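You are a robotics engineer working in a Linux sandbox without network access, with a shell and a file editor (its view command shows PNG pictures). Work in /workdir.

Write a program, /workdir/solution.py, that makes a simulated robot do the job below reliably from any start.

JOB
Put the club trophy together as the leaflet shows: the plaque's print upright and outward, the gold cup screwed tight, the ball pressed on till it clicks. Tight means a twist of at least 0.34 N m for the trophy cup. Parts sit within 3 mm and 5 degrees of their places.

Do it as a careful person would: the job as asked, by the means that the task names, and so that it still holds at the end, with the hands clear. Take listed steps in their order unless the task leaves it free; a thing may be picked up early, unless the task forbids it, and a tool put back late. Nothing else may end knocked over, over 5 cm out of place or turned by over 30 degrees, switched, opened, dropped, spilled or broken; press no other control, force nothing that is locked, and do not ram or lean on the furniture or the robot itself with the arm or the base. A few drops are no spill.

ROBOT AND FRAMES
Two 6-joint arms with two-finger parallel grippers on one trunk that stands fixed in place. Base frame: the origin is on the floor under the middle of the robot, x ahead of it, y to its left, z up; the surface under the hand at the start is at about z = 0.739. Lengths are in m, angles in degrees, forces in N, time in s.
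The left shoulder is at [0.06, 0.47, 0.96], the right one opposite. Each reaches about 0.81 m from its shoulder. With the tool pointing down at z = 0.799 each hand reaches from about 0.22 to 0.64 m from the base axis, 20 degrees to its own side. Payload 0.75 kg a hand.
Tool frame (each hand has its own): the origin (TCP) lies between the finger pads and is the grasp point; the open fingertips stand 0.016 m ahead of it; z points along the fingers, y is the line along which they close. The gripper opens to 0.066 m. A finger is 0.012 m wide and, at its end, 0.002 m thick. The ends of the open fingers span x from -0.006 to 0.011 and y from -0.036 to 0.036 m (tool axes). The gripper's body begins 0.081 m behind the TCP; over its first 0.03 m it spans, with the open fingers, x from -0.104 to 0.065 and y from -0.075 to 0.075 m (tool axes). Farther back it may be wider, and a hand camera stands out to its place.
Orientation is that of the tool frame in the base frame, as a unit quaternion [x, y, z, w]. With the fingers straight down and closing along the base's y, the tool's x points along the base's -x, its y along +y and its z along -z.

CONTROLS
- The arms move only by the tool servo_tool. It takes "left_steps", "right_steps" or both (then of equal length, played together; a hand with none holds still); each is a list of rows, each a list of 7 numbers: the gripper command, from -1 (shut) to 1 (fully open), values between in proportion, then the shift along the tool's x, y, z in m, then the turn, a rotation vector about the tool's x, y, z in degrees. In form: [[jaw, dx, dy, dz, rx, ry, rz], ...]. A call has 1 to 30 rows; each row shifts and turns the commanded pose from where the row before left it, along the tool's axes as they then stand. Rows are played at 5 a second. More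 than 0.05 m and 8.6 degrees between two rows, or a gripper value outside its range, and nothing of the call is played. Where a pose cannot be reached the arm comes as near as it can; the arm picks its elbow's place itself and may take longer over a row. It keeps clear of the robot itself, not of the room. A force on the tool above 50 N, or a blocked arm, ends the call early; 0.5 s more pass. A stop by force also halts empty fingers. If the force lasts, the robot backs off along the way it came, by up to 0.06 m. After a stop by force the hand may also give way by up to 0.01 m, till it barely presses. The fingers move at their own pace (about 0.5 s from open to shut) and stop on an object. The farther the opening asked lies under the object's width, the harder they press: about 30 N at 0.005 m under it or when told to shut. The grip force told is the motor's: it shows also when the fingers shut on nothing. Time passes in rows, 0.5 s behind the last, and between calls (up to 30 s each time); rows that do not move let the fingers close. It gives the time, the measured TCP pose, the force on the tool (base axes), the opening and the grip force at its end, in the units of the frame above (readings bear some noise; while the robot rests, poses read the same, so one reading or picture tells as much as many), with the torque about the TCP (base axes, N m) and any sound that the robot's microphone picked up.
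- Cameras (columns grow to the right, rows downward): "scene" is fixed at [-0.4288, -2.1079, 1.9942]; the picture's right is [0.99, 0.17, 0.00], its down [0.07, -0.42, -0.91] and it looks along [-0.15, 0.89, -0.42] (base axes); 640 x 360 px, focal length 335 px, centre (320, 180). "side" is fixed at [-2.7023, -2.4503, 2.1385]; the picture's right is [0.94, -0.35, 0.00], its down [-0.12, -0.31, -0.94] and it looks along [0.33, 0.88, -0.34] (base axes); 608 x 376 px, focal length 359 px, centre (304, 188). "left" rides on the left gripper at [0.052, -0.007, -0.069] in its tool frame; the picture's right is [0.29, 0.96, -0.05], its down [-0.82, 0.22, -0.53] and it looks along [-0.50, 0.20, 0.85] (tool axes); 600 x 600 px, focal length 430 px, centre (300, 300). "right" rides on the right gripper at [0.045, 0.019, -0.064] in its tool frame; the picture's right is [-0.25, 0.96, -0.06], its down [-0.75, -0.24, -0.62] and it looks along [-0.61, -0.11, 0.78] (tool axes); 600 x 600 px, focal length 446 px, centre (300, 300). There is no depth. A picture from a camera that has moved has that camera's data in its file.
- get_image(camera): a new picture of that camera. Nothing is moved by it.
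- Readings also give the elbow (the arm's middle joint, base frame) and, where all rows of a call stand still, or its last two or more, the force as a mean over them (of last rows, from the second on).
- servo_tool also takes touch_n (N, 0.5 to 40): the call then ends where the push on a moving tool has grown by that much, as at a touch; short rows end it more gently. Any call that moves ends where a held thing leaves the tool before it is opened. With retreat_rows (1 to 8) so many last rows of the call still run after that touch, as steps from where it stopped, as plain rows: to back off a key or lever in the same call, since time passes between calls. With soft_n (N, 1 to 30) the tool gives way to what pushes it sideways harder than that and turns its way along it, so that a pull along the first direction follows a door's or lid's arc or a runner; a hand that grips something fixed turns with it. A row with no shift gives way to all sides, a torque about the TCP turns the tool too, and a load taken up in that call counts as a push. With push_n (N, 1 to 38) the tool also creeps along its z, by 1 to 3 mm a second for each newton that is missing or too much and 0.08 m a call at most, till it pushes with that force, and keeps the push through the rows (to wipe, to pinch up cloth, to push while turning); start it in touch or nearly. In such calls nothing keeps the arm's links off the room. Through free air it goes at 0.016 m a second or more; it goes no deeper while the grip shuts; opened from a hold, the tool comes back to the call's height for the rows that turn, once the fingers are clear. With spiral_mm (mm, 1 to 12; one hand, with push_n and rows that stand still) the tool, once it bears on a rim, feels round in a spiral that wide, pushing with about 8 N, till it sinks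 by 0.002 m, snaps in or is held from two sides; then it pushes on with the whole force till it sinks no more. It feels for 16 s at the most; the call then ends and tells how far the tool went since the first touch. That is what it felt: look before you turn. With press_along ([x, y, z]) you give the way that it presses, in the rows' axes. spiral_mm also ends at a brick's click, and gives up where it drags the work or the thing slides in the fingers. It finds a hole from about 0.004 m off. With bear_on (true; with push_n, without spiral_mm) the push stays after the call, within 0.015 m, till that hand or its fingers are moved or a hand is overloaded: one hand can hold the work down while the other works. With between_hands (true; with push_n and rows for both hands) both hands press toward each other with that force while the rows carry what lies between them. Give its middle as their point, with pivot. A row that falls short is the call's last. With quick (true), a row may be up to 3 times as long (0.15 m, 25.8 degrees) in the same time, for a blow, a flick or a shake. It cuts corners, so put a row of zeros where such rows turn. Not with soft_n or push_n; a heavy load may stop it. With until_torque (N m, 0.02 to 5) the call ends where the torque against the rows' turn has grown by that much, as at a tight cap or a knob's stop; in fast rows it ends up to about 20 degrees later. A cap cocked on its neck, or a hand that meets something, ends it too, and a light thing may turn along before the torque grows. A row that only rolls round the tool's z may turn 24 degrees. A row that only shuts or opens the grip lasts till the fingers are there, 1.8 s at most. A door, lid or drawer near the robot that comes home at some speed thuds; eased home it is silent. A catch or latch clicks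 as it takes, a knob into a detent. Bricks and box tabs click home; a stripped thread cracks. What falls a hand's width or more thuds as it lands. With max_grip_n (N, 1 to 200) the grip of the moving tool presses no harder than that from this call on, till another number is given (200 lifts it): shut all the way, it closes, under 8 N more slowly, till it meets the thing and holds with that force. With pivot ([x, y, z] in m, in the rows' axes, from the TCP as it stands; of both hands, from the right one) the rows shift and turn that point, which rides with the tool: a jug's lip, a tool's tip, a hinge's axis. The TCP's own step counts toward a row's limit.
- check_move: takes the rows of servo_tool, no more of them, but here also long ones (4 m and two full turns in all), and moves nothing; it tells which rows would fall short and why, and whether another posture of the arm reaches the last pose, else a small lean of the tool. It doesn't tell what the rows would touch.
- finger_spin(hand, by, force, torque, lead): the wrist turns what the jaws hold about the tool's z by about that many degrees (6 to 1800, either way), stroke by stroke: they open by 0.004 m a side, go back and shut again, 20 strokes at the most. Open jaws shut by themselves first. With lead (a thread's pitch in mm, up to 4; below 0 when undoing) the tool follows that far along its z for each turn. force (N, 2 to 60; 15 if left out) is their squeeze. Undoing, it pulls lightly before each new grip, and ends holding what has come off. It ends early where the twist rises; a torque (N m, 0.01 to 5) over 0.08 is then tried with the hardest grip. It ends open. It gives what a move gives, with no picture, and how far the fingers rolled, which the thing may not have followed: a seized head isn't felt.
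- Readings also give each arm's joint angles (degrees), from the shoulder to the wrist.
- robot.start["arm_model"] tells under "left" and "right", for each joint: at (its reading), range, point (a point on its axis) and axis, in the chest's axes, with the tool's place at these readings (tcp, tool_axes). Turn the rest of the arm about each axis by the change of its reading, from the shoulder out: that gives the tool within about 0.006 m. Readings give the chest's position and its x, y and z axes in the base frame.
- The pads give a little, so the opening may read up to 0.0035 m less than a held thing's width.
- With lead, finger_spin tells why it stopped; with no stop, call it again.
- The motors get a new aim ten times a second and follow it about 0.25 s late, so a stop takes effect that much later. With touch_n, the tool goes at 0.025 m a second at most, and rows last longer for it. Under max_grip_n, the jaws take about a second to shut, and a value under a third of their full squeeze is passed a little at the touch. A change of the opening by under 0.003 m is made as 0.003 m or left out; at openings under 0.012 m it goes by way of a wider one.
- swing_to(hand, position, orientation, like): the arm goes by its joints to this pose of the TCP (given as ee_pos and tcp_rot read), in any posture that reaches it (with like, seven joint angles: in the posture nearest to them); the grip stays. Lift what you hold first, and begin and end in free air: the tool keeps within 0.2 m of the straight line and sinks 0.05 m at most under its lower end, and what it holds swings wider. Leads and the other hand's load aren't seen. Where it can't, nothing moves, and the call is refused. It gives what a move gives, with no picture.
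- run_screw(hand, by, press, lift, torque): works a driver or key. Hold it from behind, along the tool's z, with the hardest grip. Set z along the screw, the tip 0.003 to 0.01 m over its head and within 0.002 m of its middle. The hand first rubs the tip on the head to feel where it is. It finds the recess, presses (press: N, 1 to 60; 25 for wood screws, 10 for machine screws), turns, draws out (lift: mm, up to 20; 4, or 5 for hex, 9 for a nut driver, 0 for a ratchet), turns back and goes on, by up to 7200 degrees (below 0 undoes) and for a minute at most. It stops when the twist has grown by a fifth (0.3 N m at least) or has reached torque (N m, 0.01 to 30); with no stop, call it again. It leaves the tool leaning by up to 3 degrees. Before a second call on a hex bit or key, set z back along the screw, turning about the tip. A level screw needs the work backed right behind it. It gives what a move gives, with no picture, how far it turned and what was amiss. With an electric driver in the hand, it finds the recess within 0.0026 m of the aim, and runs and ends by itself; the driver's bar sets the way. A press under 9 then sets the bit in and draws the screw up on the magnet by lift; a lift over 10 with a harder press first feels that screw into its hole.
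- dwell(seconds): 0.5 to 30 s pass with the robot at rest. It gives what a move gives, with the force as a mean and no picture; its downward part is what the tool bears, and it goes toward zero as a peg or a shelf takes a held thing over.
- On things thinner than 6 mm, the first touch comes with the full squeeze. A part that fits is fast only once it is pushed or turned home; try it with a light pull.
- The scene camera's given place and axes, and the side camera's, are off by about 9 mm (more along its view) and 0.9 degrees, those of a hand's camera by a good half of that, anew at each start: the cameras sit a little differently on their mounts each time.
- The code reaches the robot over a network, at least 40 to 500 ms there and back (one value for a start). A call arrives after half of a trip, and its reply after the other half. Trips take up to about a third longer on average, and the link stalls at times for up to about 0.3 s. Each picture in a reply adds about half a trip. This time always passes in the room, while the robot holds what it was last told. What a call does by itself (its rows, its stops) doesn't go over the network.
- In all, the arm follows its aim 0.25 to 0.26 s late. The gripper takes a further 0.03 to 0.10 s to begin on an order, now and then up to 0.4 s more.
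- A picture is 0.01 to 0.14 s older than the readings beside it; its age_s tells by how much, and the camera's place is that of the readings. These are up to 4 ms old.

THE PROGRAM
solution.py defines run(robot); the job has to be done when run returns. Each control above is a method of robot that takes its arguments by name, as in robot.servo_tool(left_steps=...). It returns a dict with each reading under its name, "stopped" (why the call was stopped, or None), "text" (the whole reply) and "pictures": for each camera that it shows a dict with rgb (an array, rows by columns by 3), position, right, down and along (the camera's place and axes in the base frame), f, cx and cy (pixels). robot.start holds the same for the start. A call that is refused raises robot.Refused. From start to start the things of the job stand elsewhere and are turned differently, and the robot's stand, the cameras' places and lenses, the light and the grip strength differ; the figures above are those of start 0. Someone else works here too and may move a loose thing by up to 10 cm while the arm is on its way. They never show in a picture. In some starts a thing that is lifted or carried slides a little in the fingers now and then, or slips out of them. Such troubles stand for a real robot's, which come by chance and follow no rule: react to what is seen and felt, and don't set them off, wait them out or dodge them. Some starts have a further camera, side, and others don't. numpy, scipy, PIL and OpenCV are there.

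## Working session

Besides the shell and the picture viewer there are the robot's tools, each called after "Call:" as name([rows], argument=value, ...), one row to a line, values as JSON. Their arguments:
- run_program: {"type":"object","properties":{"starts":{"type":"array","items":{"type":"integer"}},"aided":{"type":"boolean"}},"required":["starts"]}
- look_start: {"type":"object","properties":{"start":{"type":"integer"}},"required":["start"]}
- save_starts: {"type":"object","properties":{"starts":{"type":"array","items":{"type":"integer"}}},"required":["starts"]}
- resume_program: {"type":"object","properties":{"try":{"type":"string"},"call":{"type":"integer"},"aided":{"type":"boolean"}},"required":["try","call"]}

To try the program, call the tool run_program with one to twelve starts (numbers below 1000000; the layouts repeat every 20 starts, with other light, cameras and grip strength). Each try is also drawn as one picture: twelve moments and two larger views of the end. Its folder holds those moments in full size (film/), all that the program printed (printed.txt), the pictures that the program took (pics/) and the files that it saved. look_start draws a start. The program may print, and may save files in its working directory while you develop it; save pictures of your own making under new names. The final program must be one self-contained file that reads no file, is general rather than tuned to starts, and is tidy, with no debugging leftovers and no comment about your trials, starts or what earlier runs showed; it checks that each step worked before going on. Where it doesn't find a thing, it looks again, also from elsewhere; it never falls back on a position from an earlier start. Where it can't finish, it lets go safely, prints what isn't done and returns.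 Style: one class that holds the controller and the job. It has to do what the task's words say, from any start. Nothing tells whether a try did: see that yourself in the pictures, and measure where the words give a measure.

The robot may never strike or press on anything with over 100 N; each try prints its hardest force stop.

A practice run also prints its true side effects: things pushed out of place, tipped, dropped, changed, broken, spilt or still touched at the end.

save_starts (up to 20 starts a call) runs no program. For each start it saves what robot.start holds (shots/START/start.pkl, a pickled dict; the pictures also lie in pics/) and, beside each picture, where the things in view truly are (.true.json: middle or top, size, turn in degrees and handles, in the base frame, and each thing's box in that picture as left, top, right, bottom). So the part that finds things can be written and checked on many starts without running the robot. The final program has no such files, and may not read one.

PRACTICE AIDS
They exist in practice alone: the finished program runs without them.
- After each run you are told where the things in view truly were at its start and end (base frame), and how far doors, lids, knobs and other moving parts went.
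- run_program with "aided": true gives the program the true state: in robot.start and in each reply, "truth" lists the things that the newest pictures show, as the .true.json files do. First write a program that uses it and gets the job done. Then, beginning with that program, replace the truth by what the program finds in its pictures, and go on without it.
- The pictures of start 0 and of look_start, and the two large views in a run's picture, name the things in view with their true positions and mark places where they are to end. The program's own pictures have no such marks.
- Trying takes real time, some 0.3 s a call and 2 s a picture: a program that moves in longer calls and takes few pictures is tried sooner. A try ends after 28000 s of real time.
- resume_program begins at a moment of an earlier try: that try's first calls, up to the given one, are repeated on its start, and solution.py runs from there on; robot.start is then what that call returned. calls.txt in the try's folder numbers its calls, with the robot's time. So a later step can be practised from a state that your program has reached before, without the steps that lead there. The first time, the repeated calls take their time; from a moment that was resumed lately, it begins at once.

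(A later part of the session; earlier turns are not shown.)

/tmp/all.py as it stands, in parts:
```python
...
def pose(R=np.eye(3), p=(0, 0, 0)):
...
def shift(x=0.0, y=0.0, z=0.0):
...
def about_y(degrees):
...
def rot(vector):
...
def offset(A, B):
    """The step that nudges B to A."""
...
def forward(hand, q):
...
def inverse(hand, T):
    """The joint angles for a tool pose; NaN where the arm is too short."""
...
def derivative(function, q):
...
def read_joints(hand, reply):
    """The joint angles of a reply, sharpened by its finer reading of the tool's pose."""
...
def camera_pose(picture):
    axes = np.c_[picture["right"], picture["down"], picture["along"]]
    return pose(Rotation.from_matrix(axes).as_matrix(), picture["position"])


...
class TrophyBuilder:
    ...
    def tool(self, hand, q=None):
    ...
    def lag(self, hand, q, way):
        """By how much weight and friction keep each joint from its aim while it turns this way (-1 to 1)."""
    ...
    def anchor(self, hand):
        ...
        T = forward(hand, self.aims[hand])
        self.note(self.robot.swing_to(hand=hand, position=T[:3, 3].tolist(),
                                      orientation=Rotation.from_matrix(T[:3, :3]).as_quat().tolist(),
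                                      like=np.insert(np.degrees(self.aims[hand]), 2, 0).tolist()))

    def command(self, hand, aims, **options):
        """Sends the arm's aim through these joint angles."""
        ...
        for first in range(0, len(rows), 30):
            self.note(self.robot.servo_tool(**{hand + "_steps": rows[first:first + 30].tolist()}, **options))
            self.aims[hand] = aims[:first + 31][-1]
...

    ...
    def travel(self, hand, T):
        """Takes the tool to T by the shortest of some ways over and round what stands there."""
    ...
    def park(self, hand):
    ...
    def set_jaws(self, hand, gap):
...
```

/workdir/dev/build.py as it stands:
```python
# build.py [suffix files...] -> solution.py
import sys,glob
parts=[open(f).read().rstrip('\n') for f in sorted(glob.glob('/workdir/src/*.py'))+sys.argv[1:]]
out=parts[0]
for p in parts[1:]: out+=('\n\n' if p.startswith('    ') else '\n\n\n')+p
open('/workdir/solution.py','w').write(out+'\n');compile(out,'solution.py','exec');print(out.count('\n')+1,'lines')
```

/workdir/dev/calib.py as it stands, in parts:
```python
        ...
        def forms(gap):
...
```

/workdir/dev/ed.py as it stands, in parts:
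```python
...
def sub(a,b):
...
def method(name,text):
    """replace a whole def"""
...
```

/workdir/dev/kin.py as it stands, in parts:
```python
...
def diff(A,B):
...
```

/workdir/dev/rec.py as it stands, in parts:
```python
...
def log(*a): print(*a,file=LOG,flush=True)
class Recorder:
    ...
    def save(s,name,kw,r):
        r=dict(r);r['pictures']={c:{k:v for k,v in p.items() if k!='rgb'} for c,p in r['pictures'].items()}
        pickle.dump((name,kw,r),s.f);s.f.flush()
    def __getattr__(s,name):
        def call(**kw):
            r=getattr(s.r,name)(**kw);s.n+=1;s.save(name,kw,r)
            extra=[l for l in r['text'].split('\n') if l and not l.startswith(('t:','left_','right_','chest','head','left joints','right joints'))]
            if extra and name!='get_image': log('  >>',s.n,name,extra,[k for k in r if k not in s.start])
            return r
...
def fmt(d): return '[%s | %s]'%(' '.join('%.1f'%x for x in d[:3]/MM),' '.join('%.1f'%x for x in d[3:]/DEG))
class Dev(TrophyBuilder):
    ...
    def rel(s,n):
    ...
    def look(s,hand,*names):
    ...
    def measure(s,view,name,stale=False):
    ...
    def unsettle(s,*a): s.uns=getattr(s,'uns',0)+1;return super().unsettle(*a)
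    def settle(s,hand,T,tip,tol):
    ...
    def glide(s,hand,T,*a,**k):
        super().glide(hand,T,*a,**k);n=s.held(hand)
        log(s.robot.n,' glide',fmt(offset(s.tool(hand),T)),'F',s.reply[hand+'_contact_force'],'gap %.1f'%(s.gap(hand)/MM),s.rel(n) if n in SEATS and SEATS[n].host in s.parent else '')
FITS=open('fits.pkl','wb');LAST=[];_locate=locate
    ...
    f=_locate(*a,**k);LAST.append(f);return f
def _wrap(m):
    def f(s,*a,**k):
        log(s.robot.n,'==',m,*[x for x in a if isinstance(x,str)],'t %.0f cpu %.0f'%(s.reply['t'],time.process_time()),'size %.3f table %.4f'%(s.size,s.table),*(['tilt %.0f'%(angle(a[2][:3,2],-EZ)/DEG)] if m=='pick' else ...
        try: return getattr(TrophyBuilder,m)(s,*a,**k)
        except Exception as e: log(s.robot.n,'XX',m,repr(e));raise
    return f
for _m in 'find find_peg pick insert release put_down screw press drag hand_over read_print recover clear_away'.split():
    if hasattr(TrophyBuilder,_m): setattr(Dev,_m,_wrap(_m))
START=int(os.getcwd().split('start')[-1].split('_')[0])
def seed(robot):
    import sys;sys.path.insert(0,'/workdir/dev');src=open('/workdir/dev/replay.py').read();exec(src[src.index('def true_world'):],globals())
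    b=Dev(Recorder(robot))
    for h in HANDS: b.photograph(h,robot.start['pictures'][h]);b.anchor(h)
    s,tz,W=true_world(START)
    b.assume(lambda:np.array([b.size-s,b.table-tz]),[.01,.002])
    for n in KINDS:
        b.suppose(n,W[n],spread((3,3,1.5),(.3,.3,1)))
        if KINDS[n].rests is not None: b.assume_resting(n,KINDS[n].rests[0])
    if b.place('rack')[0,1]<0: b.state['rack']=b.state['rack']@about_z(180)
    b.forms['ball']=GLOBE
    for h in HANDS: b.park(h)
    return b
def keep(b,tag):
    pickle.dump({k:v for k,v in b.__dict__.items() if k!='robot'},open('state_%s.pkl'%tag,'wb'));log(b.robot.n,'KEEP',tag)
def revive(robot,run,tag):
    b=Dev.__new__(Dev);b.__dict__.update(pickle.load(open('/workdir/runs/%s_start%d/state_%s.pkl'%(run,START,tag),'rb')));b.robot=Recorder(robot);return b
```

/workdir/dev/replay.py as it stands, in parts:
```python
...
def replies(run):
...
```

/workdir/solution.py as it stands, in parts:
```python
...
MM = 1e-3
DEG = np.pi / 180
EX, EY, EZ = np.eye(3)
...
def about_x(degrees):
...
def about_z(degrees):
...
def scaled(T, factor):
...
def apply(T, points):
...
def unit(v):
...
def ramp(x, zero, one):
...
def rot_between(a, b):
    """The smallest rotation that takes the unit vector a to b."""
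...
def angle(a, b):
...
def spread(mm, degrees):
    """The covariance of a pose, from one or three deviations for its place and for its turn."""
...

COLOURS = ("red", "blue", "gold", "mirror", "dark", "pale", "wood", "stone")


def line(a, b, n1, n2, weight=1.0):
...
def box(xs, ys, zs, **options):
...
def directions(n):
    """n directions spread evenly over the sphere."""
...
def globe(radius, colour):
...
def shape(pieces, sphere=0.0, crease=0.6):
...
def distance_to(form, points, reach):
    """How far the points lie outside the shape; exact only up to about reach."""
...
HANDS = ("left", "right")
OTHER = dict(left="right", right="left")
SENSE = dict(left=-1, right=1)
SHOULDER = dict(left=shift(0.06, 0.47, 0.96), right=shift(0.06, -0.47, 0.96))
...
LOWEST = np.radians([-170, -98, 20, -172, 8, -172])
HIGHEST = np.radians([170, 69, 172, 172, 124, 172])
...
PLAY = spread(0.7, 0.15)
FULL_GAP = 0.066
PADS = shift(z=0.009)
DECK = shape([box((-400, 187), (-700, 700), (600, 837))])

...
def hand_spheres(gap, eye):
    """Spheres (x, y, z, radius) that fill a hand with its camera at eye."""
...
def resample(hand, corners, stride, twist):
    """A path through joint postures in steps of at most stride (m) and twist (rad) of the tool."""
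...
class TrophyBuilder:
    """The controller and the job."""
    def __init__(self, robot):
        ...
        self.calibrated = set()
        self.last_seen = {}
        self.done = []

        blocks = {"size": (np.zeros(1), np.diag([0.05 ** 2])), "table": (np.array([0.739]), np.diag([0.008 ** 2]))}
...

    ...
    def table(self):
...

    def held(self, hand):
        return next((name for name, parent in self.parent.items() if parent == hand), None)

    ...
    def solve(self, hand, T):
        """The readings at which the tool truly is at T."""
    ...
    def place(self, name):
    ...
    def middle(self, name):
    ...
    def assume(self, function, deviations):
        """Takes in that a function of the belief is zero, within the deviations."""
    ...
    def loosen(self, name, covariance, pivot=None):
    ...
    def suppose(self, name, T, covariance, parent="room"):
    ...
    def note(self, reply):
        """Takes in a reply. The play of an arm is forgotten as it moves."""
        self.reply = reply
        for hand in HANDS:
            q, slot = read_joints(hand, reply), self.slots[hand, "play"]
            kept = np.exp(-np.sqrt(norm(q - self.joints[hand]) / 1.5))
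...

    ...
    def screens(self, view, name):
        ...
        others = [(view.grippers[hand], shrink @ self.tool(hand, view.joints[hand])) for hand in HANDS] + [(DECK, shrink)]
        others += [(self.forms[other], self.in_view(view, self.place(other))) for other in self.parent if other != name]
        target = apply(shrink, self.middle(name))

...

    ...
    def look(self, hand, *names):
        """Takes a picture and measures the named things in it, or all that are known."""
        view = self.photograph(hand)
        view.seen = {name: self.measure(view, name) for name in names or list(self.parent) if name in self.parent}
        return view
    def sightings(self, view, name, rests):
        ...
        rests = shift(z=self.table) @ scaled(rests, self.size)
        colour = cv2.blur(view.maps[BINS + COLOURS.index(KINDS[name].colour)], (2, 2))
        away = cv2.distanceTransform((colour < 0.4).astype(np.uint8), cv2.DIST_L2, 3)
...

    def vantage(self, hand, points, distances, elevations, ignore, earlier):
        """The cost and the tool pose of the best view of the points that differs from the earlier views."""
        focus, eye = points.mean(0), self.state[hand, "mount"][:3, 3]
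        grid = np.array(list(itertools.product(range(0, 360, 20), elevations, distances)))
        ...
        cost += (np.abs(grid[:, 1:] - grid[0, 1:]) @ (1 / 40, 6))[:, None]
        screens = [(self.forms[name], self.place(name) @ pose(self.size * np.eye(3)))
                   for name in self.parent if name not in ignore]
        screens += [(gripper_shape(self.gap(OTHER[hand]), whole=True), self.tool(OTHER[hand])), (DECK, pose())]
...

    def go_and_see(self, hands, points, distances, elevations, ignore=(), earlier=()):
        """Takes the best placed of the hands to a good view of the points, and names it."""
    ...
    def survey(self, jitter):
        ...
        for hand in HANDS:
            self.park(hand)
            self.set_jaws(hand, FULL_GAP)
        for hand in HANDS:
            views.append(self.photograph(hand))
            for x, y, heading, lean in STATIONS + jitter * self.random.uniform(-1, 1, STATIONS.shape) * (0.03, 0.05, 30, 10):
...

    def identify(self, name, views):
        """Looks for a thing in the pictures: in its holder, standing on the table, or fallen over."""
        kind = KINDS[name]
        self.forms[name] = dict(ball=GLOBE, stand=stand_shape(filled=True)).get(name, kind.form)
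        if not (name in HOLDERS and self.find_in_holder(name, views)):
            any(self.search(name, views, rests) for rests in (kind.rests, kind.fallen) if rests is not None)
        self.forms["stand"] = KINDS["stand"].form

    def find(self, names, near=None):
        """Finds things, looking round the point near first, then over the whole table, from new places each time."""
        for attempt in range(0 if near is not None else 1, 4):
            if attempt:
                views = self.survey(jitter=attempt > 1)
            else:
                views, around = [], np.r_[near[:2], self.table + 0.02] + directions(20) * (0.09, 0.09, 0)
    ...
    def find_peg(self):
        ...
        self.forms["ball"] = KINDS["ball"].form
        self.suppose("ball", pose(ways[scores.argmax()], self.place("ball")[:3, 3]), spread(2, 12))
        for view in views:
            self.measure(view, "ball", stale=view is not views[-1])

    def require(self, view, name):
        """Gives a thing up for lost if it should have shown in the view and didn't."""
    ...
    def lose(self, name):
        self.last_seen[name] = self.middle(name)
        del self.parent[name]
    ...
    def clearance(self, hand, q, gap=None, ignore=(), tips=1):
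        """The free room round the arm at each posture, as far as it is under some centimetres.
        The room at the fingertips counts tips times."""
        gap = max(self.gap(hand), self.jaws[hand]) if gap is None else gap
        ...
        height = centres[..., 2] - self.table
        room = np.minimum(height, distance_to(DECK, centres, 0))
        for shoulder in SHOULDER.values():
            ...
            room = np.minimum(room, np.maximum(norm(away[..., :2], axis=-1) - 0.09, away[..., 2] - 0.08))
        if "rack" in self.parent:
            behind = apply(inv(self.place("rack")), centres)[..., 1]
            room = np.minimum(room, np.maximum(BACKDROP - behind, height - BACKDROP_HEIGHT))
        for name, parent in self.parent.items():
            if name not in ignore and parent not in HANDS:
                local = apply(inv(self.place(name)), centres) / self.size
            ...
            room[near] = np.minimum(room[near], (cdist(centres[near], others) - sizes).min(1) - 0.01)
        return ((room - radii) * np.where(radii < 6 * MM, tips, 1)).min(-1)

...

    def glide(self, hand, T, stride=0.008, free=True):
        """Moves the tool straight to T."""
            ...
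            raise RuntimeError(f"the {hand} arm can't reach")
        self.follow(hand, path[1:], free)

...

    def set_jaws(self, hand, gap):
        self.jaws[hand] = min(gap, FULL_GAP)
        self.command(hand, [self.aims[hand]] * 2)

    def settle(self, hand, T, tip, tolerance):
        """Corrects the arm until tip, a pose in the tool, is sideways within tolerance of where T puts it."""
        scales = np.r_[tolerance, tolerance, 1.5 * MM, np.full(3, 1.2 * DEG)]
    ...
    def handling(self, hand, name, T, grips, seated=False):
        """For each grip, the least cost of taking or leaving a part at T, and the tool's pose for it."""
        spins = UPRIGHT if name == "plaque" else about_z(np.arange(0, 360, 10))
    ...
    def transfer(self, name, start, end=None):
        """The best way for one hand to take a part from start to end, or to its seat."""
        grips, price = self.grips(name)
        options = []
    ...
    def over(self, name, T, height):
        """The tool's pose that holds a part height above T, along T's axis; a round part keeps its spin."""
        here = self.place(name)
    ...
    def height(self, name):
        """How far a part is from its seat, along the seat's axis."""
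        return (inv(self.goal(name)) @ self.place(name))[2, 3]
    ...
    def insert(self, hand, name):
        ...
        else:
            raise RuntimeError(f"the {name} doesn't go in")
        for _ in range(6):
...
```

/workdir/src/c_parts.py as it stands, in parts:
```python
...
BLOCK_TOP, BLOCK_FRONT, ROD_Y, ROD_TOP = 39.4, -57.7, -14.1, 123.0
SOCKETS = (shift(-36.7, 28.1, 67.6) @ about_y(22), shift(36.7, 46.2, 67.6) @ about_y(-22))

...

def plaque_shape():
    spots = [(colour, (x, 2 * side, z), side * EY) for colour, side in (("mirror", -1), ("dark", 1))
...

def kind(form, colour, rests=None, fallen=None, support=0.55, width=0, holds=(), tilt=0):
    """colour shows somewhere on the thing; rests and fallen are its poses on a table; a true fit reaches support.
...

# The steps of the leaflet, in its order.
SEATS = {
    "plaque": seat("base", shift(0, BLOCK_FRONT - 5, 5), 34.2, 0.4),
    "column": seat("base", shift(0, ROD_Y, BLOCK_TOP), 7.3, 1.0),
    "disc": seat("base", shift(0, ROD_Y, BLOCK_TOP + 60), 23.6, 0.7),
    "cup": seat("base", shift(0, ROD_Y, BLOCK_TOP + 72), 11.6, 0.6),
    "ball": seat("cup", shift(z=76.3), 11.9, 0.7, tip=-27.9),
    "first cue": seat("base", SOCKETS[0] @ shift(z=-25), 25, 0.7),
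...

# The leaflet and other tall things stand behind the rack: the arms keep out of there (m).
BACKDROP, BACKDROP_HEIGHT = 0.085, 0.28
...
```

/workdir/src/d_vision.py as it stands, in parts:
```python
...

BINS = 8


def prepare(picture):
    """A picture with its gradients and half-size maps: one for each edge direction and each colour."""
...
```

View /tmp/m.png

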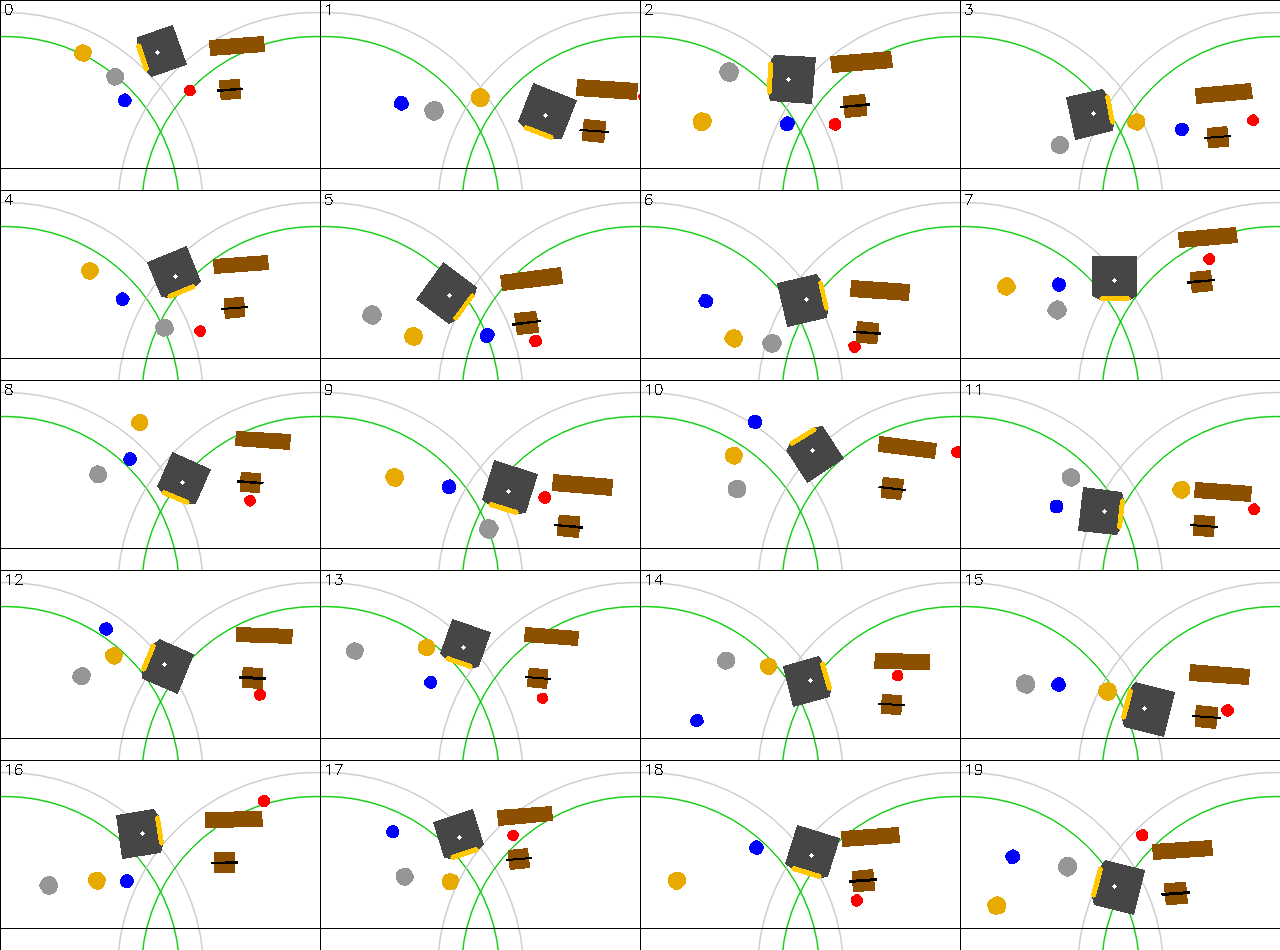

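```bash
cd /workdir && cat > /tmp/a.py <<'E'
exec(open('/workdir/dev/replay.py').read())
for run in ('013_start6','013_start11','012_start39'):
    A={};X=[];Y=[]
    for n,kw,r in replies(run):
        if n=='swing_to': A[kw['hand']]=pose(Rotation.from_quat(kw['orientation']).as_matrix(),kw['position'])
        if n=='servo_tool':
            h='left' if 'left_steps' in kw else 'right'
            for row in kw[h+'_steps']: A[h]=A[h]@pose(rot(np.radians(row[4:])),row[1:4])
            q=read_joints(h,r);J=derivative(lambda a:forward(h,a),q)
            X.append(inverse(h,A[h])-q);Y.append(-J.T@np.r_[r[h+'_contact_force'],r[h+'_moment']])
    X,Y=np.array(X),np.array(Y);ok=np.isfinite(X).all(1);X,Y=X[ok],Y[ok]
    print(run,[ '%.0f/%.0f r%.2f'%(np.polyfit(X[:,j],Y[:,j],1)[0],1/np.polyfit(Y[:,j],X[:,j],1)[0],np.corrcoef(X[:,j],Y[:,j])[0,1]) for j in range(6)],np.percentile(np.abs(Y),80,axis=0))
E
python /tmp/a.py
```

```text
013_start6 ['-3/-3093 r-0.03', '57/258 r0.47', '109/421 r0.51', '10/182 r0.23', '14/1801 r0.09', '0/123 r0.06'] [0.46 1.41 1.84 0.22 1.26 0.04]
013_start11 ['13/776 r0.13', '61/234 r0.51', '99/252 r0.63', '18/103 r0.42', '19/727 r0.16', '0/54 r0.08'] [0.61 1.76 2.05 0.19 1.29 0.03]
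012_start39 ['19/1153 r0.13', '15/507 r0.17', '19/579 r0.18', '13/297 r0.21', '17/1358 r0.11', '2/21 r0.27'] [0.54 1.73 2.39 0.18 2.04 0.04]
```

```bash
cd /workdir && cat > /tmp/t.py <<'E'
def run(robot):
    b=seed(robot);D=[];K=np.array([43,140,140,11,25,11.])
    for h,p in(('left',(.28,.3)),('right',(.3,-.02))):
        T=shift(*p,b.table+.05)@about_y(180);b.travel(h,T);b.set_jaws(h,0);b.glide(h,shift(z=-.036)@T,free=False)
        for w in([0,0,-10,0,0,0],[0,0,-20,0,0,0],[0,0,-30,0,0,0],[8,0,-30,0,0,0],[0,8,-30,0,0,0],[-8,0,-30,0,0,0],[0,-8,-30,0,0,0],[0,0,-38,0,0,0],[0,0,-20,0,0,0],[0,0,-5,0,0,0]):
            if w[2]==-10: q=b.joints[h]
            J=derivative(lambda a:forward(h,a),q);b.command(h,np.linspace(b.aims[h],q-b.lag(h,q,0)+J.T@w/K,8))
            W=np.r_[b.reply[h+'_contact_force'],b.reply[h+'_moment']];D.append((b.aims[h]-b.joints[h]+b.lag(h,q,0),-J.T@W))
            log(w[:3],W,fmt(offset(b.tool(h),b.tool(h,q))))
        b.glide(h,T,free=False);b.park(h)
    X,Y=np.array(D).transpose(1,0,2);log([ '%.0f/%.0f r%.2f'%(np.polyfit(X[:,j],Y[:,j],1)[0],1/np.polyfit(Y[:,j],X[:,j],1)[0],np.corrcoef(X[:,j],Y[:,j])[0,1]) for j in range(6)])
E
python dev/build.py dev/rec.py /tmp/t.py
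```

```text
1483 lines
```

Call:
run_program(starts=[10,0], aided=true)

```text
start 10: the program crashed; ended at 66 s after 27 calls; force stops 1, the hardest at 53 N; side effects: none; picture: runs/015_start10/film.png
truly, at the start (base frame, m): trophy base middle [0.477, -0.041, 0.806], turned 123.0 degrees; model cue middle [0.502, -0.268, 0.835], turned -97.0 degrees; model cue middle [0.495, -0.323, 0.835], turned -97.0 degrees; trophy column middle [0.571, 0.138, 0.774], turned -158.0 degrees; marble disc middle [0.368, 0.192, 0.75], turned 75.0 degrees; plaque middle [0.37, -0.278, 0.774], turned -97.0 degrees; trophy cup middle [0.469, 0.202, 0.774], turned 97.0 degrees; ball finial middle [0.48, -0.475, 0.764], turned -164.0 degrees; trophy leaflet middle [0.738, 0.119, 0.879], turned -96.0 degrees
truly, at the end (base frame, m): trophy base middle [0.477, -0.041, 0.806], turned 123.0 degrees; model cue middle [0.502, -0.268, 0.835], turned -97.0 degrees; model cue middle [0.495, -0.323, 0.835], turned -97.0 degrees; trophy column middle [0.571, 0.138, 0.774], turned -158.0 degrees; marble disc middle [0.368, 0.192, 0.75], turned 75.0 degrees; plaque middle [0.37, -0.278, 0.774], turned -97.0 degrees; trophy cup middle [0.469, 0.202, 0.774], turned 97.0 degrees; ball finial middle [0.48, -0.475, 0.764], turned -164.0 degrees
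Traceback (most recent call last):
  File "solution.py", line 1479, in run
    J=derivative(lambda a:forward(h,a),q);b.command(h,np.linspace(b.aims[h],q-b.lag(h,q,0)+J.T@w/K,8))
                                          ~~~~~~~~~^^^^^^^^^^^^^^^^^^^^^^^^^^^^^^^^^^^^^^^^^^^^^^^^^^^
  File "solution.py", line 1180, in command
    raise RuntimeError(f"the {hand} arm stopped: {reason}")
RuntimeError: the right arm stopped: stopped in row 7 (right hand): the force on the tool passed its limit at 53 N (the readings are from after the stop); the commanded pose is now the measured one

start 0: the program crashed; ended at 26 s after 12 calls; force stops 1, the hardest at 56 N; side effects: none; picture: runs/015_start0/film.png
truly, at the start (base frame, m): trophy base middle [0.543, 0.0, 0.798], turned -161.0 degrees; model cue middle [0.555, -0.18, 0.826], turned -86.0 degrees; model cue middle [0.559, -0.233, 0.826], turned -86.0 degrees; trophy column middle [0.395, 0.108, 0.768], turned 140.0 degrees; marble disc middle [0.466, 0.137, 0.745], turned 81.0 degrees; plaque middle [0.427, -0.211, 0.768], turned -86.0 degrees; trophy cup middle [0.538, 0.235, 0.768], turned 8.0 degrees; ball finial middle [0.424, -0.089, 0.753], turned 99.0 degrees
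truly, at the end (base frame, m): trophy base middle [0.543, 0.0, 0.798], turned -161.0 degrees; model cue middle [0.555, -0.18, 0.826], turned -86.0 degrees; model cue middle [0.559, -0.233, 0.826], turned -86.0 degrees; trophy column middle [0.395, 0.108, 0.768], turned 140.0 degrees; marble disc middle [0.466, 0.137, 0.745], turned 81.0 degrees; plaque middle [0.427, -0.211, 0.768], turned -86.0 degrees; trophy cup middle [0.538, 0.235, 0.768], turned 8.0 degrees; ball finial middle [0.424, -0.089, 0.753], turned 99.0 degrees; trophy leaflet middle [0.709, 0.254, 0.867], turned -87.0 degrees
Traceback (most recent call last):
  File "solution.py", line 1479, in run
    J=derivative(lambda a:forward(h,a),q);b.command(h,np.linspace(b.aims[h],q-b.lag(h,q,0)+J.T@w/K,8))
                                          ~~~~~~~~~^^^^^^^^^^^^^^^^^^^^^^^^^^^^^^^^^^^^^^^^^^^^^^^^^^^
  File "solution.py", line 1180, in command
    raise RuntimeError(f"the {hand} arm stopped: {reason}")
RuntimeError: the left arm stopped: stopped in row 6 (left hand): the force on the tool passed its limit at 56 N (the readings are from after the stop); the commanded pose is now the measured one
```

```bash
cd /workdir && cat runs/015_start*/log.txt | cut -c1-200
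```

```text
7  glide [-1.7 1.3 1.7 | 0.2 0.2 0.1] F [-4.7, 4.4, 11.1] gap 0.0 
[0, 0, -10] [ 2.5  -3.5  14.1  -0.06 -0.04  0.02] [0.1 0.2 -0.1 | -0.1 -0.1 0.0]
[0, 0, -20] [ 4.7  -1.3  34.3  -0.13 -0.09 -0.03] [0.1 0.5 -0.0 | -0.3 -0.4 -0.0]
[0, 0, -30] [ 5.7  -2.2  40.9   0.01  0.1  -0.03] [-0.1 0.8 0.2 | -0.2 -0.4 0.0]
  >> 11 servo_tool ['stops so far: 1, the hardest at 56 N', 'stopped in row 6 (left hand): the force on the tool passed its limit at 56 N (the readings are from after the stop); the commanded pose is 
  >> 12 swing_to ['stops so far: 1, the hardest at 56 N'] ['stops so far']
7  glide [-0.8 1.0 -0.3 | 0.1 0.0 0.1] F [-0.9, 0.8, 3.4] gap 0.0 
[0, 0, -10] [ 0.4  -1.5   1.8  -0.07 -0.1   0.05] [-2.4 1.9 -2.6 | 0.2 0.4 -0.2]
[0, 0, -20] [-0.3   0.4   1.7  -0.05 -0.1   0.02] [-8.2 7.5 -8.3 | 1.4 1.7 0.2]
[0, 0, -30] [ 1.8  -0.7   2.    0.06  0.12 -0.04] [-15.7 13.1 -14.2 | 2.3 3.0 0.1]
[8, 0, -30] [-3.5   2.    1.4   0.06  0.12  0.01] [1.9 13.1 -14.1 | 1.0 0.2 -0.2]
[0, 8, -30] [ 0.9  -0.8   1.3  -0.12 -0.15  0.03] [-19.8 34.3 -17.3 | 5.1 5.2 -0.2]
[-8, 0, -30] [ 0.8  -0.5   1.2   0.   -0.04 -0.04] [-38.3 17.2 -17.4 | 4.6 7.0 0.1]
[0, -8, -30] [-1.2   1.4  -0.2   0.1   0.12 -0.04] [-20.0 -2.2 -17.2 | 0.4 2.6 0.3]
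[0, 0, -38] [ 0.7  -0.5   1.1  -0.1  -0.13  0.04] [-20.0 16.1 -19.4 | 2.9 3.9 -0.1]
[0, 0, -20] [ 0.8   0.5  -3.6   0.07  0.14 -0.03] [-19.0 15.6 -18.0 | 2.9 3.8 0.1]
[0, 0, -5] [ 0.1  -0.6  -4.    0.03  0.03 -0.02] [-7.8 6.7 -9.7 | 1.4 1.9 0.3]
18  glide [-2.1 2.3 -1.7 | 0.4 0.5 -0.2] F [0.4, 0.1, -5.6] gap 0.0 
22  glide [-0.5 0.1 -0.2 | 0.1 -0.1 -0.2] F [-0.5, -2.3, 2.2] gap 0.0 
[0, 0, -10] [ 1.2   0.4   3.5   0.22 -0.16 -0.03] [-1.8 -4.4 -6.6 | -0.7 0.3 -0.0]
[0, 0, -20] [ 3.6   3.5  22.5   0.27 -0.06 -0.08] [-1.8 -4.8 -6.4 | -0.4 0.4 -0.1]
[0, 0, -30] [ 6.    6.6  38.4   0.28  0.05 -0.15] [-1.8 -5.2 -6.0 | -0.2 0.6 -0.3]
  >> 26 servo_tool ['stops so far: 1, the hardest at 53 N', 'stopped in row 7 (right hand): the force on the tool passed its limit at 53 N (the readings are from after the stop); the commanded pose is
  >> 27 swing_to ['stops so far: 1, the hardest at 53 N'] ['stops so far']
```

```bash
cd /workdir && cat > /tmp/a.py <<'E'
exec(open('/workdir/dev/replay.py').read())
for run in ('015_start0','015_start10'):
    A={}
    for i,(n,kw,r) in enumerate(replies(run)):
        if n=='swing_to': A[kw['hand']]=pose(Rotation.from_quat(kw['orientation']).as_matrix(),kw['position'])
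        if n=='servo_tool':
            h='left' if 'left_steps' in kw else 'right'
            for row in kw[h+'_steps']: A[h]=A[h]@pose(rot(np.radians(row[4:])),row[1:4])
            q=read_joints(h,r);J=derivative(lambda a:forward(h,a),q)
            if i in(5,6,7,8,9,10,11) and run[-2]=='t' or i>19: print(i,np.degrees(inverse(h,A[h])-q),-J.T@np.r_[r[h+'_contact_force'],r[h+'_moment']],r[h+'_contact_force'],r['t'])
E
python /tmp/a.py
```

```text
5 [ 0.27  0.08  0.31 -0.03 -0.34  0.29] [ 0.35  0.74  1.    0.09  0.21 -0.04] [2.1, -0.2, 2.1] 12.9
6 [ 0.23  0.08  0.29 -0.02 -0.34  0.21] [0.11 0.67 0.64 0.09 0.14 0.04] [0.9, 0.0, 2.0] 14.5
7 [ 0.01  0.47 -0.39 -0.04 -0.99 -0.14] [ 0.22  1.58 -1.79 -0.01 -1.45 -0.05] [-4.7, 4.4, 11.1] 16.5
8 [ 0.11  0.34  0.51 -0.08 -0.09  0.18] [-0.32  4.8   3.78 -0.13  0.88 -0.02] [2.5, -3.5, 14.1] 18.9
9 [ 0.13  1.62  0.74 -0.    0.35  0.16] [ 0.48 10.53  6.61  0.16  1.07  0.03] [4.7, -1.3, 34.3] 21.3
10 [0.13 2.82 1.19 0.09 0.31 0.06] [ 0.45 12.38  7.84  0.15  1.11  0.03] [5.7, -2.2, 40.9] 23.7
11 [-1.88  2.24  0.02 -1.94 -2.49 -0.2 ] [ 0.12  1.45  0.77  0.02  0.1  -0.01] [0.4, 0.2, 4.9] 25.4
20 [ 0.28 -0.64 -0.29  0.08 -0.48  0.22] [-0.22 -0.61 -2.2  -0.02 -1.56  0.02] [-3.6, -5.9, 1.4] 52.6
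21 [ 0.14 -0.63 -0.29  0.05 -0.29  0.05] [ 0.49 -0.28 -1.38  0.11 -0.96 -0.02] [-1.4, -4.6, 1.0] 54.2
22 [-0.11 -0.63 -0.22  0.22 -0.38 -0.41] [ 0.32  0.52 -0.42  0.13 -0.6   0.01] [-0.5, -2.3, 2.2] 56.2
23 [ 0.12 -0.18  0.38  0.03  0.09  0.12] [ 0.47  2.23  1.47  0.16  0.44 -0.03] [1.2, 0.4, 3.5] 58.7
24 [ 0.24  2.11  1.03 -0.25  0.47  0.3 ] [ 0.85 12.62  7.56  0.13  1.19 -0.08] [3.6, 3.5, 22.5] 61.1
25 [ 0.35  4.36  1.82 -0.52  0.66  0.43] [ 1.25 21.4  12.85  0.07  1.91 -0.15] [6.0, 6.6, 38.4] 63.5
26 [-4.65  3.98  1.3  -6.42 -0.52  0.16] [ 0.19  0.14  0.57  0.06  0.48 -0.03] [1.0, 1.2, -0.7] 65.4
```

```bash
cd /workdir && sed -i 's/K=np.array(\[43,140,140,11,25,11.\])/K=np.array([170,240,400,45,140,13.])/; s/for w in(.*):$/for w in([0,0,-10,0,0,0],[0,0,-20,0,0,0],[0,0,-30,0,0,0],[7,0,-30,0,0,0],[0,7,-30,0,0,0],[-7,0,-30,0,0,0],[0,-7,-30,0,0,0],[0,0,-20,0,0,0],[0,0,-5,0,0,0]):/; s/b.glide(h,shift(z=-.036)@T,free=False)/b.glide(h,shift(z=-.03)@T,free=False)\n        while b.reply[h+"_contact_force"][2]<6: b.glide(h,shift(z=-.004)@b.tool(h),free=False)/' /tmp/t.py && python dev/build.py dev/rec.py /tmp/t.py
```

```text
1484 lines
```

Call:
run_program(starts=[0], aided=true)

```text
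start 0: the program ran to its end; ended at 87 s after 36 calls; force stops 0; side effects: none; picture: runs/016_start0/film.png
truly, at the start (base frame, m): trophy base middle [0.543, 0.0, 0.798], turned -161.0 degrees; model cue middle [0.555, -0.18, 0.826], turned -86.0 degrees; model cue middle [0.559, -0.233, 0.826], turned -86.0 degrees; trophy column middle [0.395, 0.108, 0.768], turned 140.0 degrees; marble disc middle [0.466, 0.137, 0.745], turned 81.0 degrees; plaque middle [0.427, -0.211, 0.768], turned -86.0 degrees; trophy cup middle [0.538, 0.235, 0.768], turned 8.0 degrees; ball finial middle [0.424, -0.089, 0.753], turned 99.0 degrees
truly, at the end (base frame, m): trophy base middle [0.543, 0.0, 0.798], turned -161.0 degrees; model cue middle [0.555, -0.18, 0.826], turned -86.0 degrees; model cue middle [0.559, -0.233, 0.826], turned -86.0 degrees; trophy column middle [0.395, 0.108, 0.768], turned 140.0 degrees; marble disc middle [0.466, 0.137, 0.745], turned 81.0 degrees; plaque middle [0.427, -0.211, 0.768], turned -86.0 degrees; trophy cup middle [0.538, 0.235, 0.768], turned 8.0 degrees; ball finial middle [0.424, -0.089, 0.753], turned 99.0 degrees
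```

```bash
cd /workdir && grep -v glide runs/016_start*/log.txt | cut -c1-200
```

```text
[0, 0, -10] [-2.4   0.1  14.7  -0.08  0.03 -0.02] [-0.2 0.1 -0.0 | -0.0 -0.1 0.0]
[0, 0, -20] [ 0.9  -0.5  18.5   0.09  0.2  -0.03] [-0.2 0.1 0.1 | -0.1 -0.1 0.0]
[0, 0, -30] [ 1.5   0.1  25.    0.1   0.24 -0.01] [-0.1 0.2 0.1 | -0.1 -0.1 0.0]
[7, 0, -30] [-4.1  -1.4  18.3  -0.03  0.11  0.02] [-0.1 0.1 0.1 | -0.1 0.0 -0.1]
[0, 7, -30] [-0.3  -7.3  26.6  -0.12  0.22  0.04] [-0.1 0.3 0.1 | -0.1 0.0 -0.1]
[-7, 0, -30] [ 5.4  -0.4  33.2  -0.11  0.04 -0.05] [-0.1 0.4 0.1 | -0.0 -0.0 -0.0]
[0, -7, -30] [ 1.6   5.6  28.4   0.13  0.28 -0.04] [-0.2 0.1 0.1 | -0.3 0.1 -0.1]
[0, 0, -20] [ 2.   -0.3  22.4   0.11  0.25 -0.02] [-0.2 0.1 0.1 | -0.3 0.1 -0.1]
[0, 0, -5] [ 1.7  -2.1   7.4   0.09  0.17  0.02] [-0.3 -0.0 -0.0 | -0.2 0.0 0.0]
[0, 0, -10] [-0.8  -2.6   6.1   0.17 -0.1   0.01] [-0.1 -0.1 -0.0 | 0.1 -0.1 0.0]
[0, 0, -20] [ 3.    2.7  16.3  -0.03 -0.01  0.03] [0.0 -0.2 0.0 | 0.2 -0.2 0.0]
[0, 0, -30] [ 4.8   6.3  21.7  -0.07  0.02 -0.01] [0.1 -0.3 -0.0 | 0.4 -0.2 0.0]
[7, 0, -30] [-4.2   4.8  20.2  -0.07  0.15 -0.1 ] [0.1 -0.2 -0.0 | 0.4 -0.2 0.0]
[0, 7, -30] [ 4.   -3.3  23.2  -0.21 -0.1   0.09] [0.1 -0.2 0.0 | 0.4 -0.2 -0.0]
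[-7, 0, -30] [ 9.1  -2.7  29.    0.16 -0.19 -0.02] [0.1 -0.4 0.0 | 0.4 -0.1 -0.0]
[0, -7, -30] [ 3.8  11.3  19.9   0.04 -0.04 -0.06] [0.1 -0.4 -0.0 | 0.4 -0.1 -0.0]
[0, 0, -20] [ 2.2   1.1  13.6   0.03 -0.05 -0.04] [0.0 -0.1 0.0 | 0.2 -0.1 -0.0]
[0, 0, -5] [ 1.1   0.6   5.5   0.18 -0.08 -0.01] [-0.1 -0.1 -0.0 | 0.1 -0.1 0.0]
['182/206 r0.94', '169/188 r0.95', '442/657 r0.82', '52/62 r0.92', '106/135 r0.88', '1/128 r0.07']
```

```bash
cd /workdir && cat > /tmp/e.py <<'E'
exec(open('/workdir/dev/ed.py').read())
# parts
method("plaque_shape",'''
def plaque_shape(faces=(("mirror", -1), ("dark", 1))):
    spots = [(colour, (x, 2 * side, z), side * EY) for colour, side in faces for x in (-32, -22, 22, 32) for z in (8, 28, 40)]
    return shape([box((-40, 40), (-2, 2), (0, 50), spots=spots)])
''')
s=open('/workdir/src/c_parts.py').read()
s=s[:s.index('def kind(')]+'''def holds(width, tilt, places, copies=(pose(),), frame=pose()):
    """Grips across width at each of the places (x and z on the part, z on the fingers). The tool points along the
    frame's -z or leans from it by up to tilt; copies are the symmetries of the part that give further grips."""
    rows = list(itertools.product(enumerate(places), range(-tilt, tilt + 1, 10), copies))
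    return Record(width=width * MM, pads=np.array([place[2] for (_, place), _, _ in rows]) * MM,
                  poses=np.array([T @ shift(x * MM, 0, z * MM) @ frame @ about_y(180 + lean) for (_, (x, z, _)), lean, T in rows]),
                  prices=np.array([0.2 * rank + (lean / 55) ** 2 for (rank, _), lean, _ in rows]))


def kind(form, colours, rests=None, fallen=None, support=0.55, grips=()):
    """One of the colours shows on the thing; rests and fallen are its poses on a table; a true fit reaches support."""
    return Record(form=form, colours=[BINS + COLOURS.index(c) for c in colours.split()], rests=rests, fallen=fallen,
                  support=support, grips=grips)


def seat(host, T, depth, tolerance, tip=0, proud=0):
    """A part belongs at T in host. Its end at z = tip enters depth before that and must be aimed within tolerance.
    Until it is screwed or pressed home, it stands proud by so much."""
    return Record(host=host, pose=scaled(T, MM), depth=depth * MM, tolerance=tolerance * MM, tip=tip * MM, proud=proud * MM)


UPRIGHT = pose()[None]
GLOBE, PEG, BLANK = shape([globe(17, "red")], sphere=17), shape([peg_piece()]), plaque_shape(faces=())
BACK_TO_FRONT, UPSIDE_DOWN = about_z(180), shift(z=50 * MM) @ about_y(180)
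FLIPS = pose(), BACK_TO_FRONT, UPSIDE_DOWN, UPSIDE_DOWN @ BACK_TO_FRONT
CUP_ON_SIDE, BALL_ON_PEG = shift(-30, 0, 17.7) @ about_y(81), shift(z=17) @ about_y(61)
CUE = kind(cue_shape(), "wood", None, turned(6, shift(-85, 0, 4.7) @ about_y(90.5)), 0.5,
           [holds(7, 90, [(0, 152, 8), (0, 130, 8), (0, 108, 8), (0, 145, 14), (0, 105, 14), (0, 70, 14)])])
KINDS = {
    "ball": kind(shape([globe(17, "red"), peg_piece()], sphere=17), "red", shift(z=17 * MM)[None],
                 grips=[holds(34, 130, [(0, 0, 8)])]),
    "column": kind(column_shape(), "blue", UPRIGHT, turned(12, shift(-30, 0, 20) @ about_y(90), arc=180), 0.46,
                   [holds(40, 90, [(0, 42, 7), (0, 50, 7)])]),
    "cup": kind(cup_shape(), "gold", UPRIGHT, np.r_[turned(12, CUP_ON_SIDE), turned(360, shift(z=60.3) @ about_y(180))],
                grips=[holds(51, 150, [(0, 52, 8), (0, 47, 10)])]),
    "disc": kind(disc_shape(), "pale", UPRIGHT, None, 0.5, [holds(54, 50, [(0, 7, 11), (0, 8.5, 12)])]),
    "rack": kind(rack_shape(), "wood", turned(6, about_z(180), arc=180)),
    "base": kind(base_shape(), "gold", turned(8), support=0.48),
    "stand": kind(stand_shape(), "wood", turned(8, about_z(180), arc=180), support=0.5),
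    "plaque": kind(plaque_shape(), "mirror dark", None,
                   turned(8, shift(0, -25, 2) @ about_x(-90), shift(0, 25, 2) @ about_x(90), arc=180),
                   grips=[holds(4, 60, [(0, 43, 10), (-28, 43, 10), (28, 43, 10)], FLIPS),
                          holds(50, 50, [(22, 25, 15), (-22, 25, 15), (22, 25, 18), (-22, 25, 18)], FLIPS, about_x(90))]),
    "first cue": CUE,
    "second cue": CUE}
RACK_HOLES = "rack", [shift(x, 0, 5) for x in (-55, 0, 55)]
HOLDERS = {"plaque": ("stand", [shift(z=4.5)]), "first cue": RACK_HOLES, "second cue": RACK_HOLES}

# How a part may be set down to be taken anew. The other parts are passed from hand to hand.
RELAYS = dict(column=UPRIGHT, disc=UPRIGHT, cup=np.r_[UPRIGHT, turned(60, CUP_ON_SIDE)], ball=turned(60, BALL_ON_PEG))

'''+s[s.index('# The steps of the leaflet'):]
s=s.replace('72), 11.6, 0.6)','72), 11.6, 0.6, proud=4.6)').replace('tip=-27.9)','tip=-27.9, proud=4)').replace('34.2, 0.4','34.2, 0.5')
open('/workdir/src/c_parts.py','w').write(s)
sub("BINS = 8\n\n\n","")
sub('"wood", "stone")\n','"wood", "stone")\nBINS = 8\n')
open('/workdir/src/d_vision.py','a').write('''

def lettering(view, T, screens):
    """Whether the plaque's face towards the camera is the printed one, and how much more ink its lower half has
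    than its upper half: the long lines stand below the short title. Gives None where the view doesn't tell."""
    eye = unit(inv(T)[:3, 3] - BLANK.middle)
    x, z = np.meshgrid(np.arange(-34, 34, 0.4), np.arange(6, 44, 0.4))
    points = np.dstack([x, np.full_like(x, 2 * np.sign(eye[1])), z]).reshape(-1, 3) * MM
    seen = unhidden(view, BLANK, T, points, np.zeros(len(points)), screens).reshape(x.shape)
    seen = cv2.erode(seen.astype(np.uint8), np.ones((7, 7))) > 0
    if abs(eye[1]) < 0.3 or seen.mean() < 0.3:
        return None, 0.0
    u, v = project(view, apply(T, points)).astype(np.float32).T.reshape(2, *x.shape)
    red, _, blue = cv2.split(cv2.remap(view.rgb, u, v, cv2.INTER_LINEAR).astype(np.float32) + 10)
    ink = 1 - red / cv2.morphologyEx(red, cv2.MORPH_CLOSE, np.ones((19, 7)))
    ends = seen & (np.abs(np.abs(x) - 25) < 5)
    lower, upper = ink[ends & (z < 24)], ink[ends & (z > 26)]
    balance = lower.mean() - upper.mean() if min(len(lower), len(upper)) > 120 else 0.0
    return bool(abs(balance) > 0.05 or np.median((blue / red)[seen]) < 0.65), balance
''')
sub("FULL_GAP = 0.066","STIFFNESS = np.array([185, 190, 360, 55, 120, 13])\nFULL_GAP = 0.066")
# belief
sub("    def held(self, hand):",'''    def known(self, name):
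        return name in ("room", *HANDS) or (name in self.parent and self.known(self.parent[name]))

    def things(self):
        return [name for name in KINDS if self.known(name)]

    def free_hands(self):
        return [hand for hand in HANDS if not self.held(hand)]

    def held(self, hand):''')
sub("        self.last_seen = {}\n","        self.last_seen = None\n        self.bench = None\n        self.site = None\n        self.widths = dict.fromkeys(HANDS, 0.0)\n")
# seeing
sub("for other in self.parent if other != name]","for other in self.things() if other != name]")
sub("for name in names or list(self.parent) if name in self.parent}","for name in names if self.known(name)}")
sub("measures the named things in it, or all that are known.","measures the named things in it.")
sub("view.maps[BINS + COLOURS.index(KINDS[name].colour)]","view.maps[KINDS[name].colours].max(0)")
sub("for name in self.parent if name not in ignore]","for name in self.things() if name not in ignore]")
sub("def vantage(self, hand, points, distances, elevations, ignore, earlier):","def vantage(self, hand, points, distances, elevations, ignore, earlier, side):")
sub("that differs from the earlier views.\"\"\"","that differs from the earlier views\n        and lies towards the vector side.\"\"\"")
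sub("        screens = [(self.forms[name], self.place(name) @ pose","        cost += (norm(side) + cameras[:, :3, 2] @ side)[:, None]\n        screens = [(self.forms[name], self.place(name) @ pose")
method("go_and_see",'''
    def go_and_see(self, points, distances, elevations, ignore=(), earlier=(), side=(0, 0, 0)):
        """Takes the best placed free hand to a good view of the points, and names it."""
        options = {hand: self.vantage(hand, points, distances, elevations, ignore, earlier, side)
                   for hand in self.free_hands()}
        hand = min(options, key=lambda h: options[h][0])
        if not np.isfinite(options[hand][0]):
            raise RuntimeError("no camera can get a view")
        self.travel(hand, options[hand][1])
        self.set_jaws(hand, FULL_GAP)
        return hand
''')
method("inspect",'''
    def inspect(self, name, earlier=(), elevations=(55, 40, 70, 85), side=(0, 0, 0)):
        """Has a close look at a thing, and at the base if it sits on that."""
        distances = 0.1 + 1.7 * self.forms[name].radius + np.array([0.02, 0.07, 0.13, 0.2])
        hand = self.go_and_see(self.corners(name), distances, elevations, [name], earlier, side)
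        return self.look(hand, *self.bearers(name), name)

    def bearers(self, name):
        parent = self.parent[name]
        return self.bearers(parent) + [parent] if parent in KINDS else []
''')
sub('''            self.park(hand)
            self.set_jaws(hand, FULL_GAP)
        for hand in HANDS:
''','''            self.park(hand)
        for hand in self.free_hands():
            self.set_jaws(hand, FULL_GAP)
''')
method("identify",'''
    def identify(self, name, views):
        """Looks for a thing in the pictures: in its holder or seat, standing on the table, or fallen over."""
        kind, seat = KINDS[name], SEATS.get(name)
        plain = self.forms[name] = dict(ball=GLOBE, plaque=BLANK).get(name, kind.form)
        if name in HOLDERS and self.find_in_holder(name, views):
            return
        if self.done and seat and self.known(seat.host):
            if self.confirm(name, views, scaled(seat.pose @ shift(z=seat.proud), self.size), spread(4, 4), seat.host):
                return
        self.forms[name] = dict(plaque=kind.form, stand=stand_shape(filled=not self.done)).get(name, plain)
        any(self.search(name, views, rests) for rests in (kind.rests, kind.fallen) if rests is not None)
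        self.forms[name] = plain
''')
method("find",'''
    def find_missing(self):
        """Finds what is missing: first round the place where it was last seen, then over the whole table,
        from new places each time."""
        for attempt in range(1 if self.last_seen is None else 0, 5):
            if all(self.known(name) for name in ("base", *SEATS)):
                return
            if attempt == 4:
                raise LookupError("can't find the " + " or the ".join(name for name in KINDS if name not in self.parent))
            if attempt:
                views = self.survey(jitter=attempt > 1)
            else:
                views, around = [], np.r_[self.last_seen[:2], self.table + 0.02] + directions(20) * (0.09, 0.09, 0)
                for _ in range(3):
                    views.append(self.photograph(self.go_and_see(around, (0.33, 0.4), (65, 55, 80), (), views)))
            for name in self.things():
                if self.parent[name] == "room" and sum(self.measure(view, name, stale=True) for view in views) < -1.2:
                    del self.parent[name]
            for name in KINDS:
                if name not in self.parent:
                    self.identify(name, views)
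            if self.bench is None and self.known("rack"):
                self.bench = inv(self.place("rack"))
''')
sub("self.last_seen[name] = self.middle(name)","self.last_seen = self.middle(name)")
sub('''        self.suppose("ball", pose(ways[scores.argmax()], self.place("ball")[:3, 3]), spread(2, 12))
''','''        self.suppose("ball", pose(ways[scores.argmax()], self.place("ball")[:3, 3]), spread(2, 12))
''')
sub("    def require(self, view, name):",'''    def read_print(self, view):
        """Turns the believed plaque so that its print is where the view shows it."""
        self.require(view, "plaque")
        T = self.in_view(view, self.place("plaque"))
        printed, balance = lettering(view, T, self.screens(view, "plaque"))
        if printed is not None and printed != (inv(T)[1, 3] < 0):
            self.state["plaque"] = self.state["plaque"] @ BACK_TO_FRONT
        if printed and abs(balance) > 0.025:
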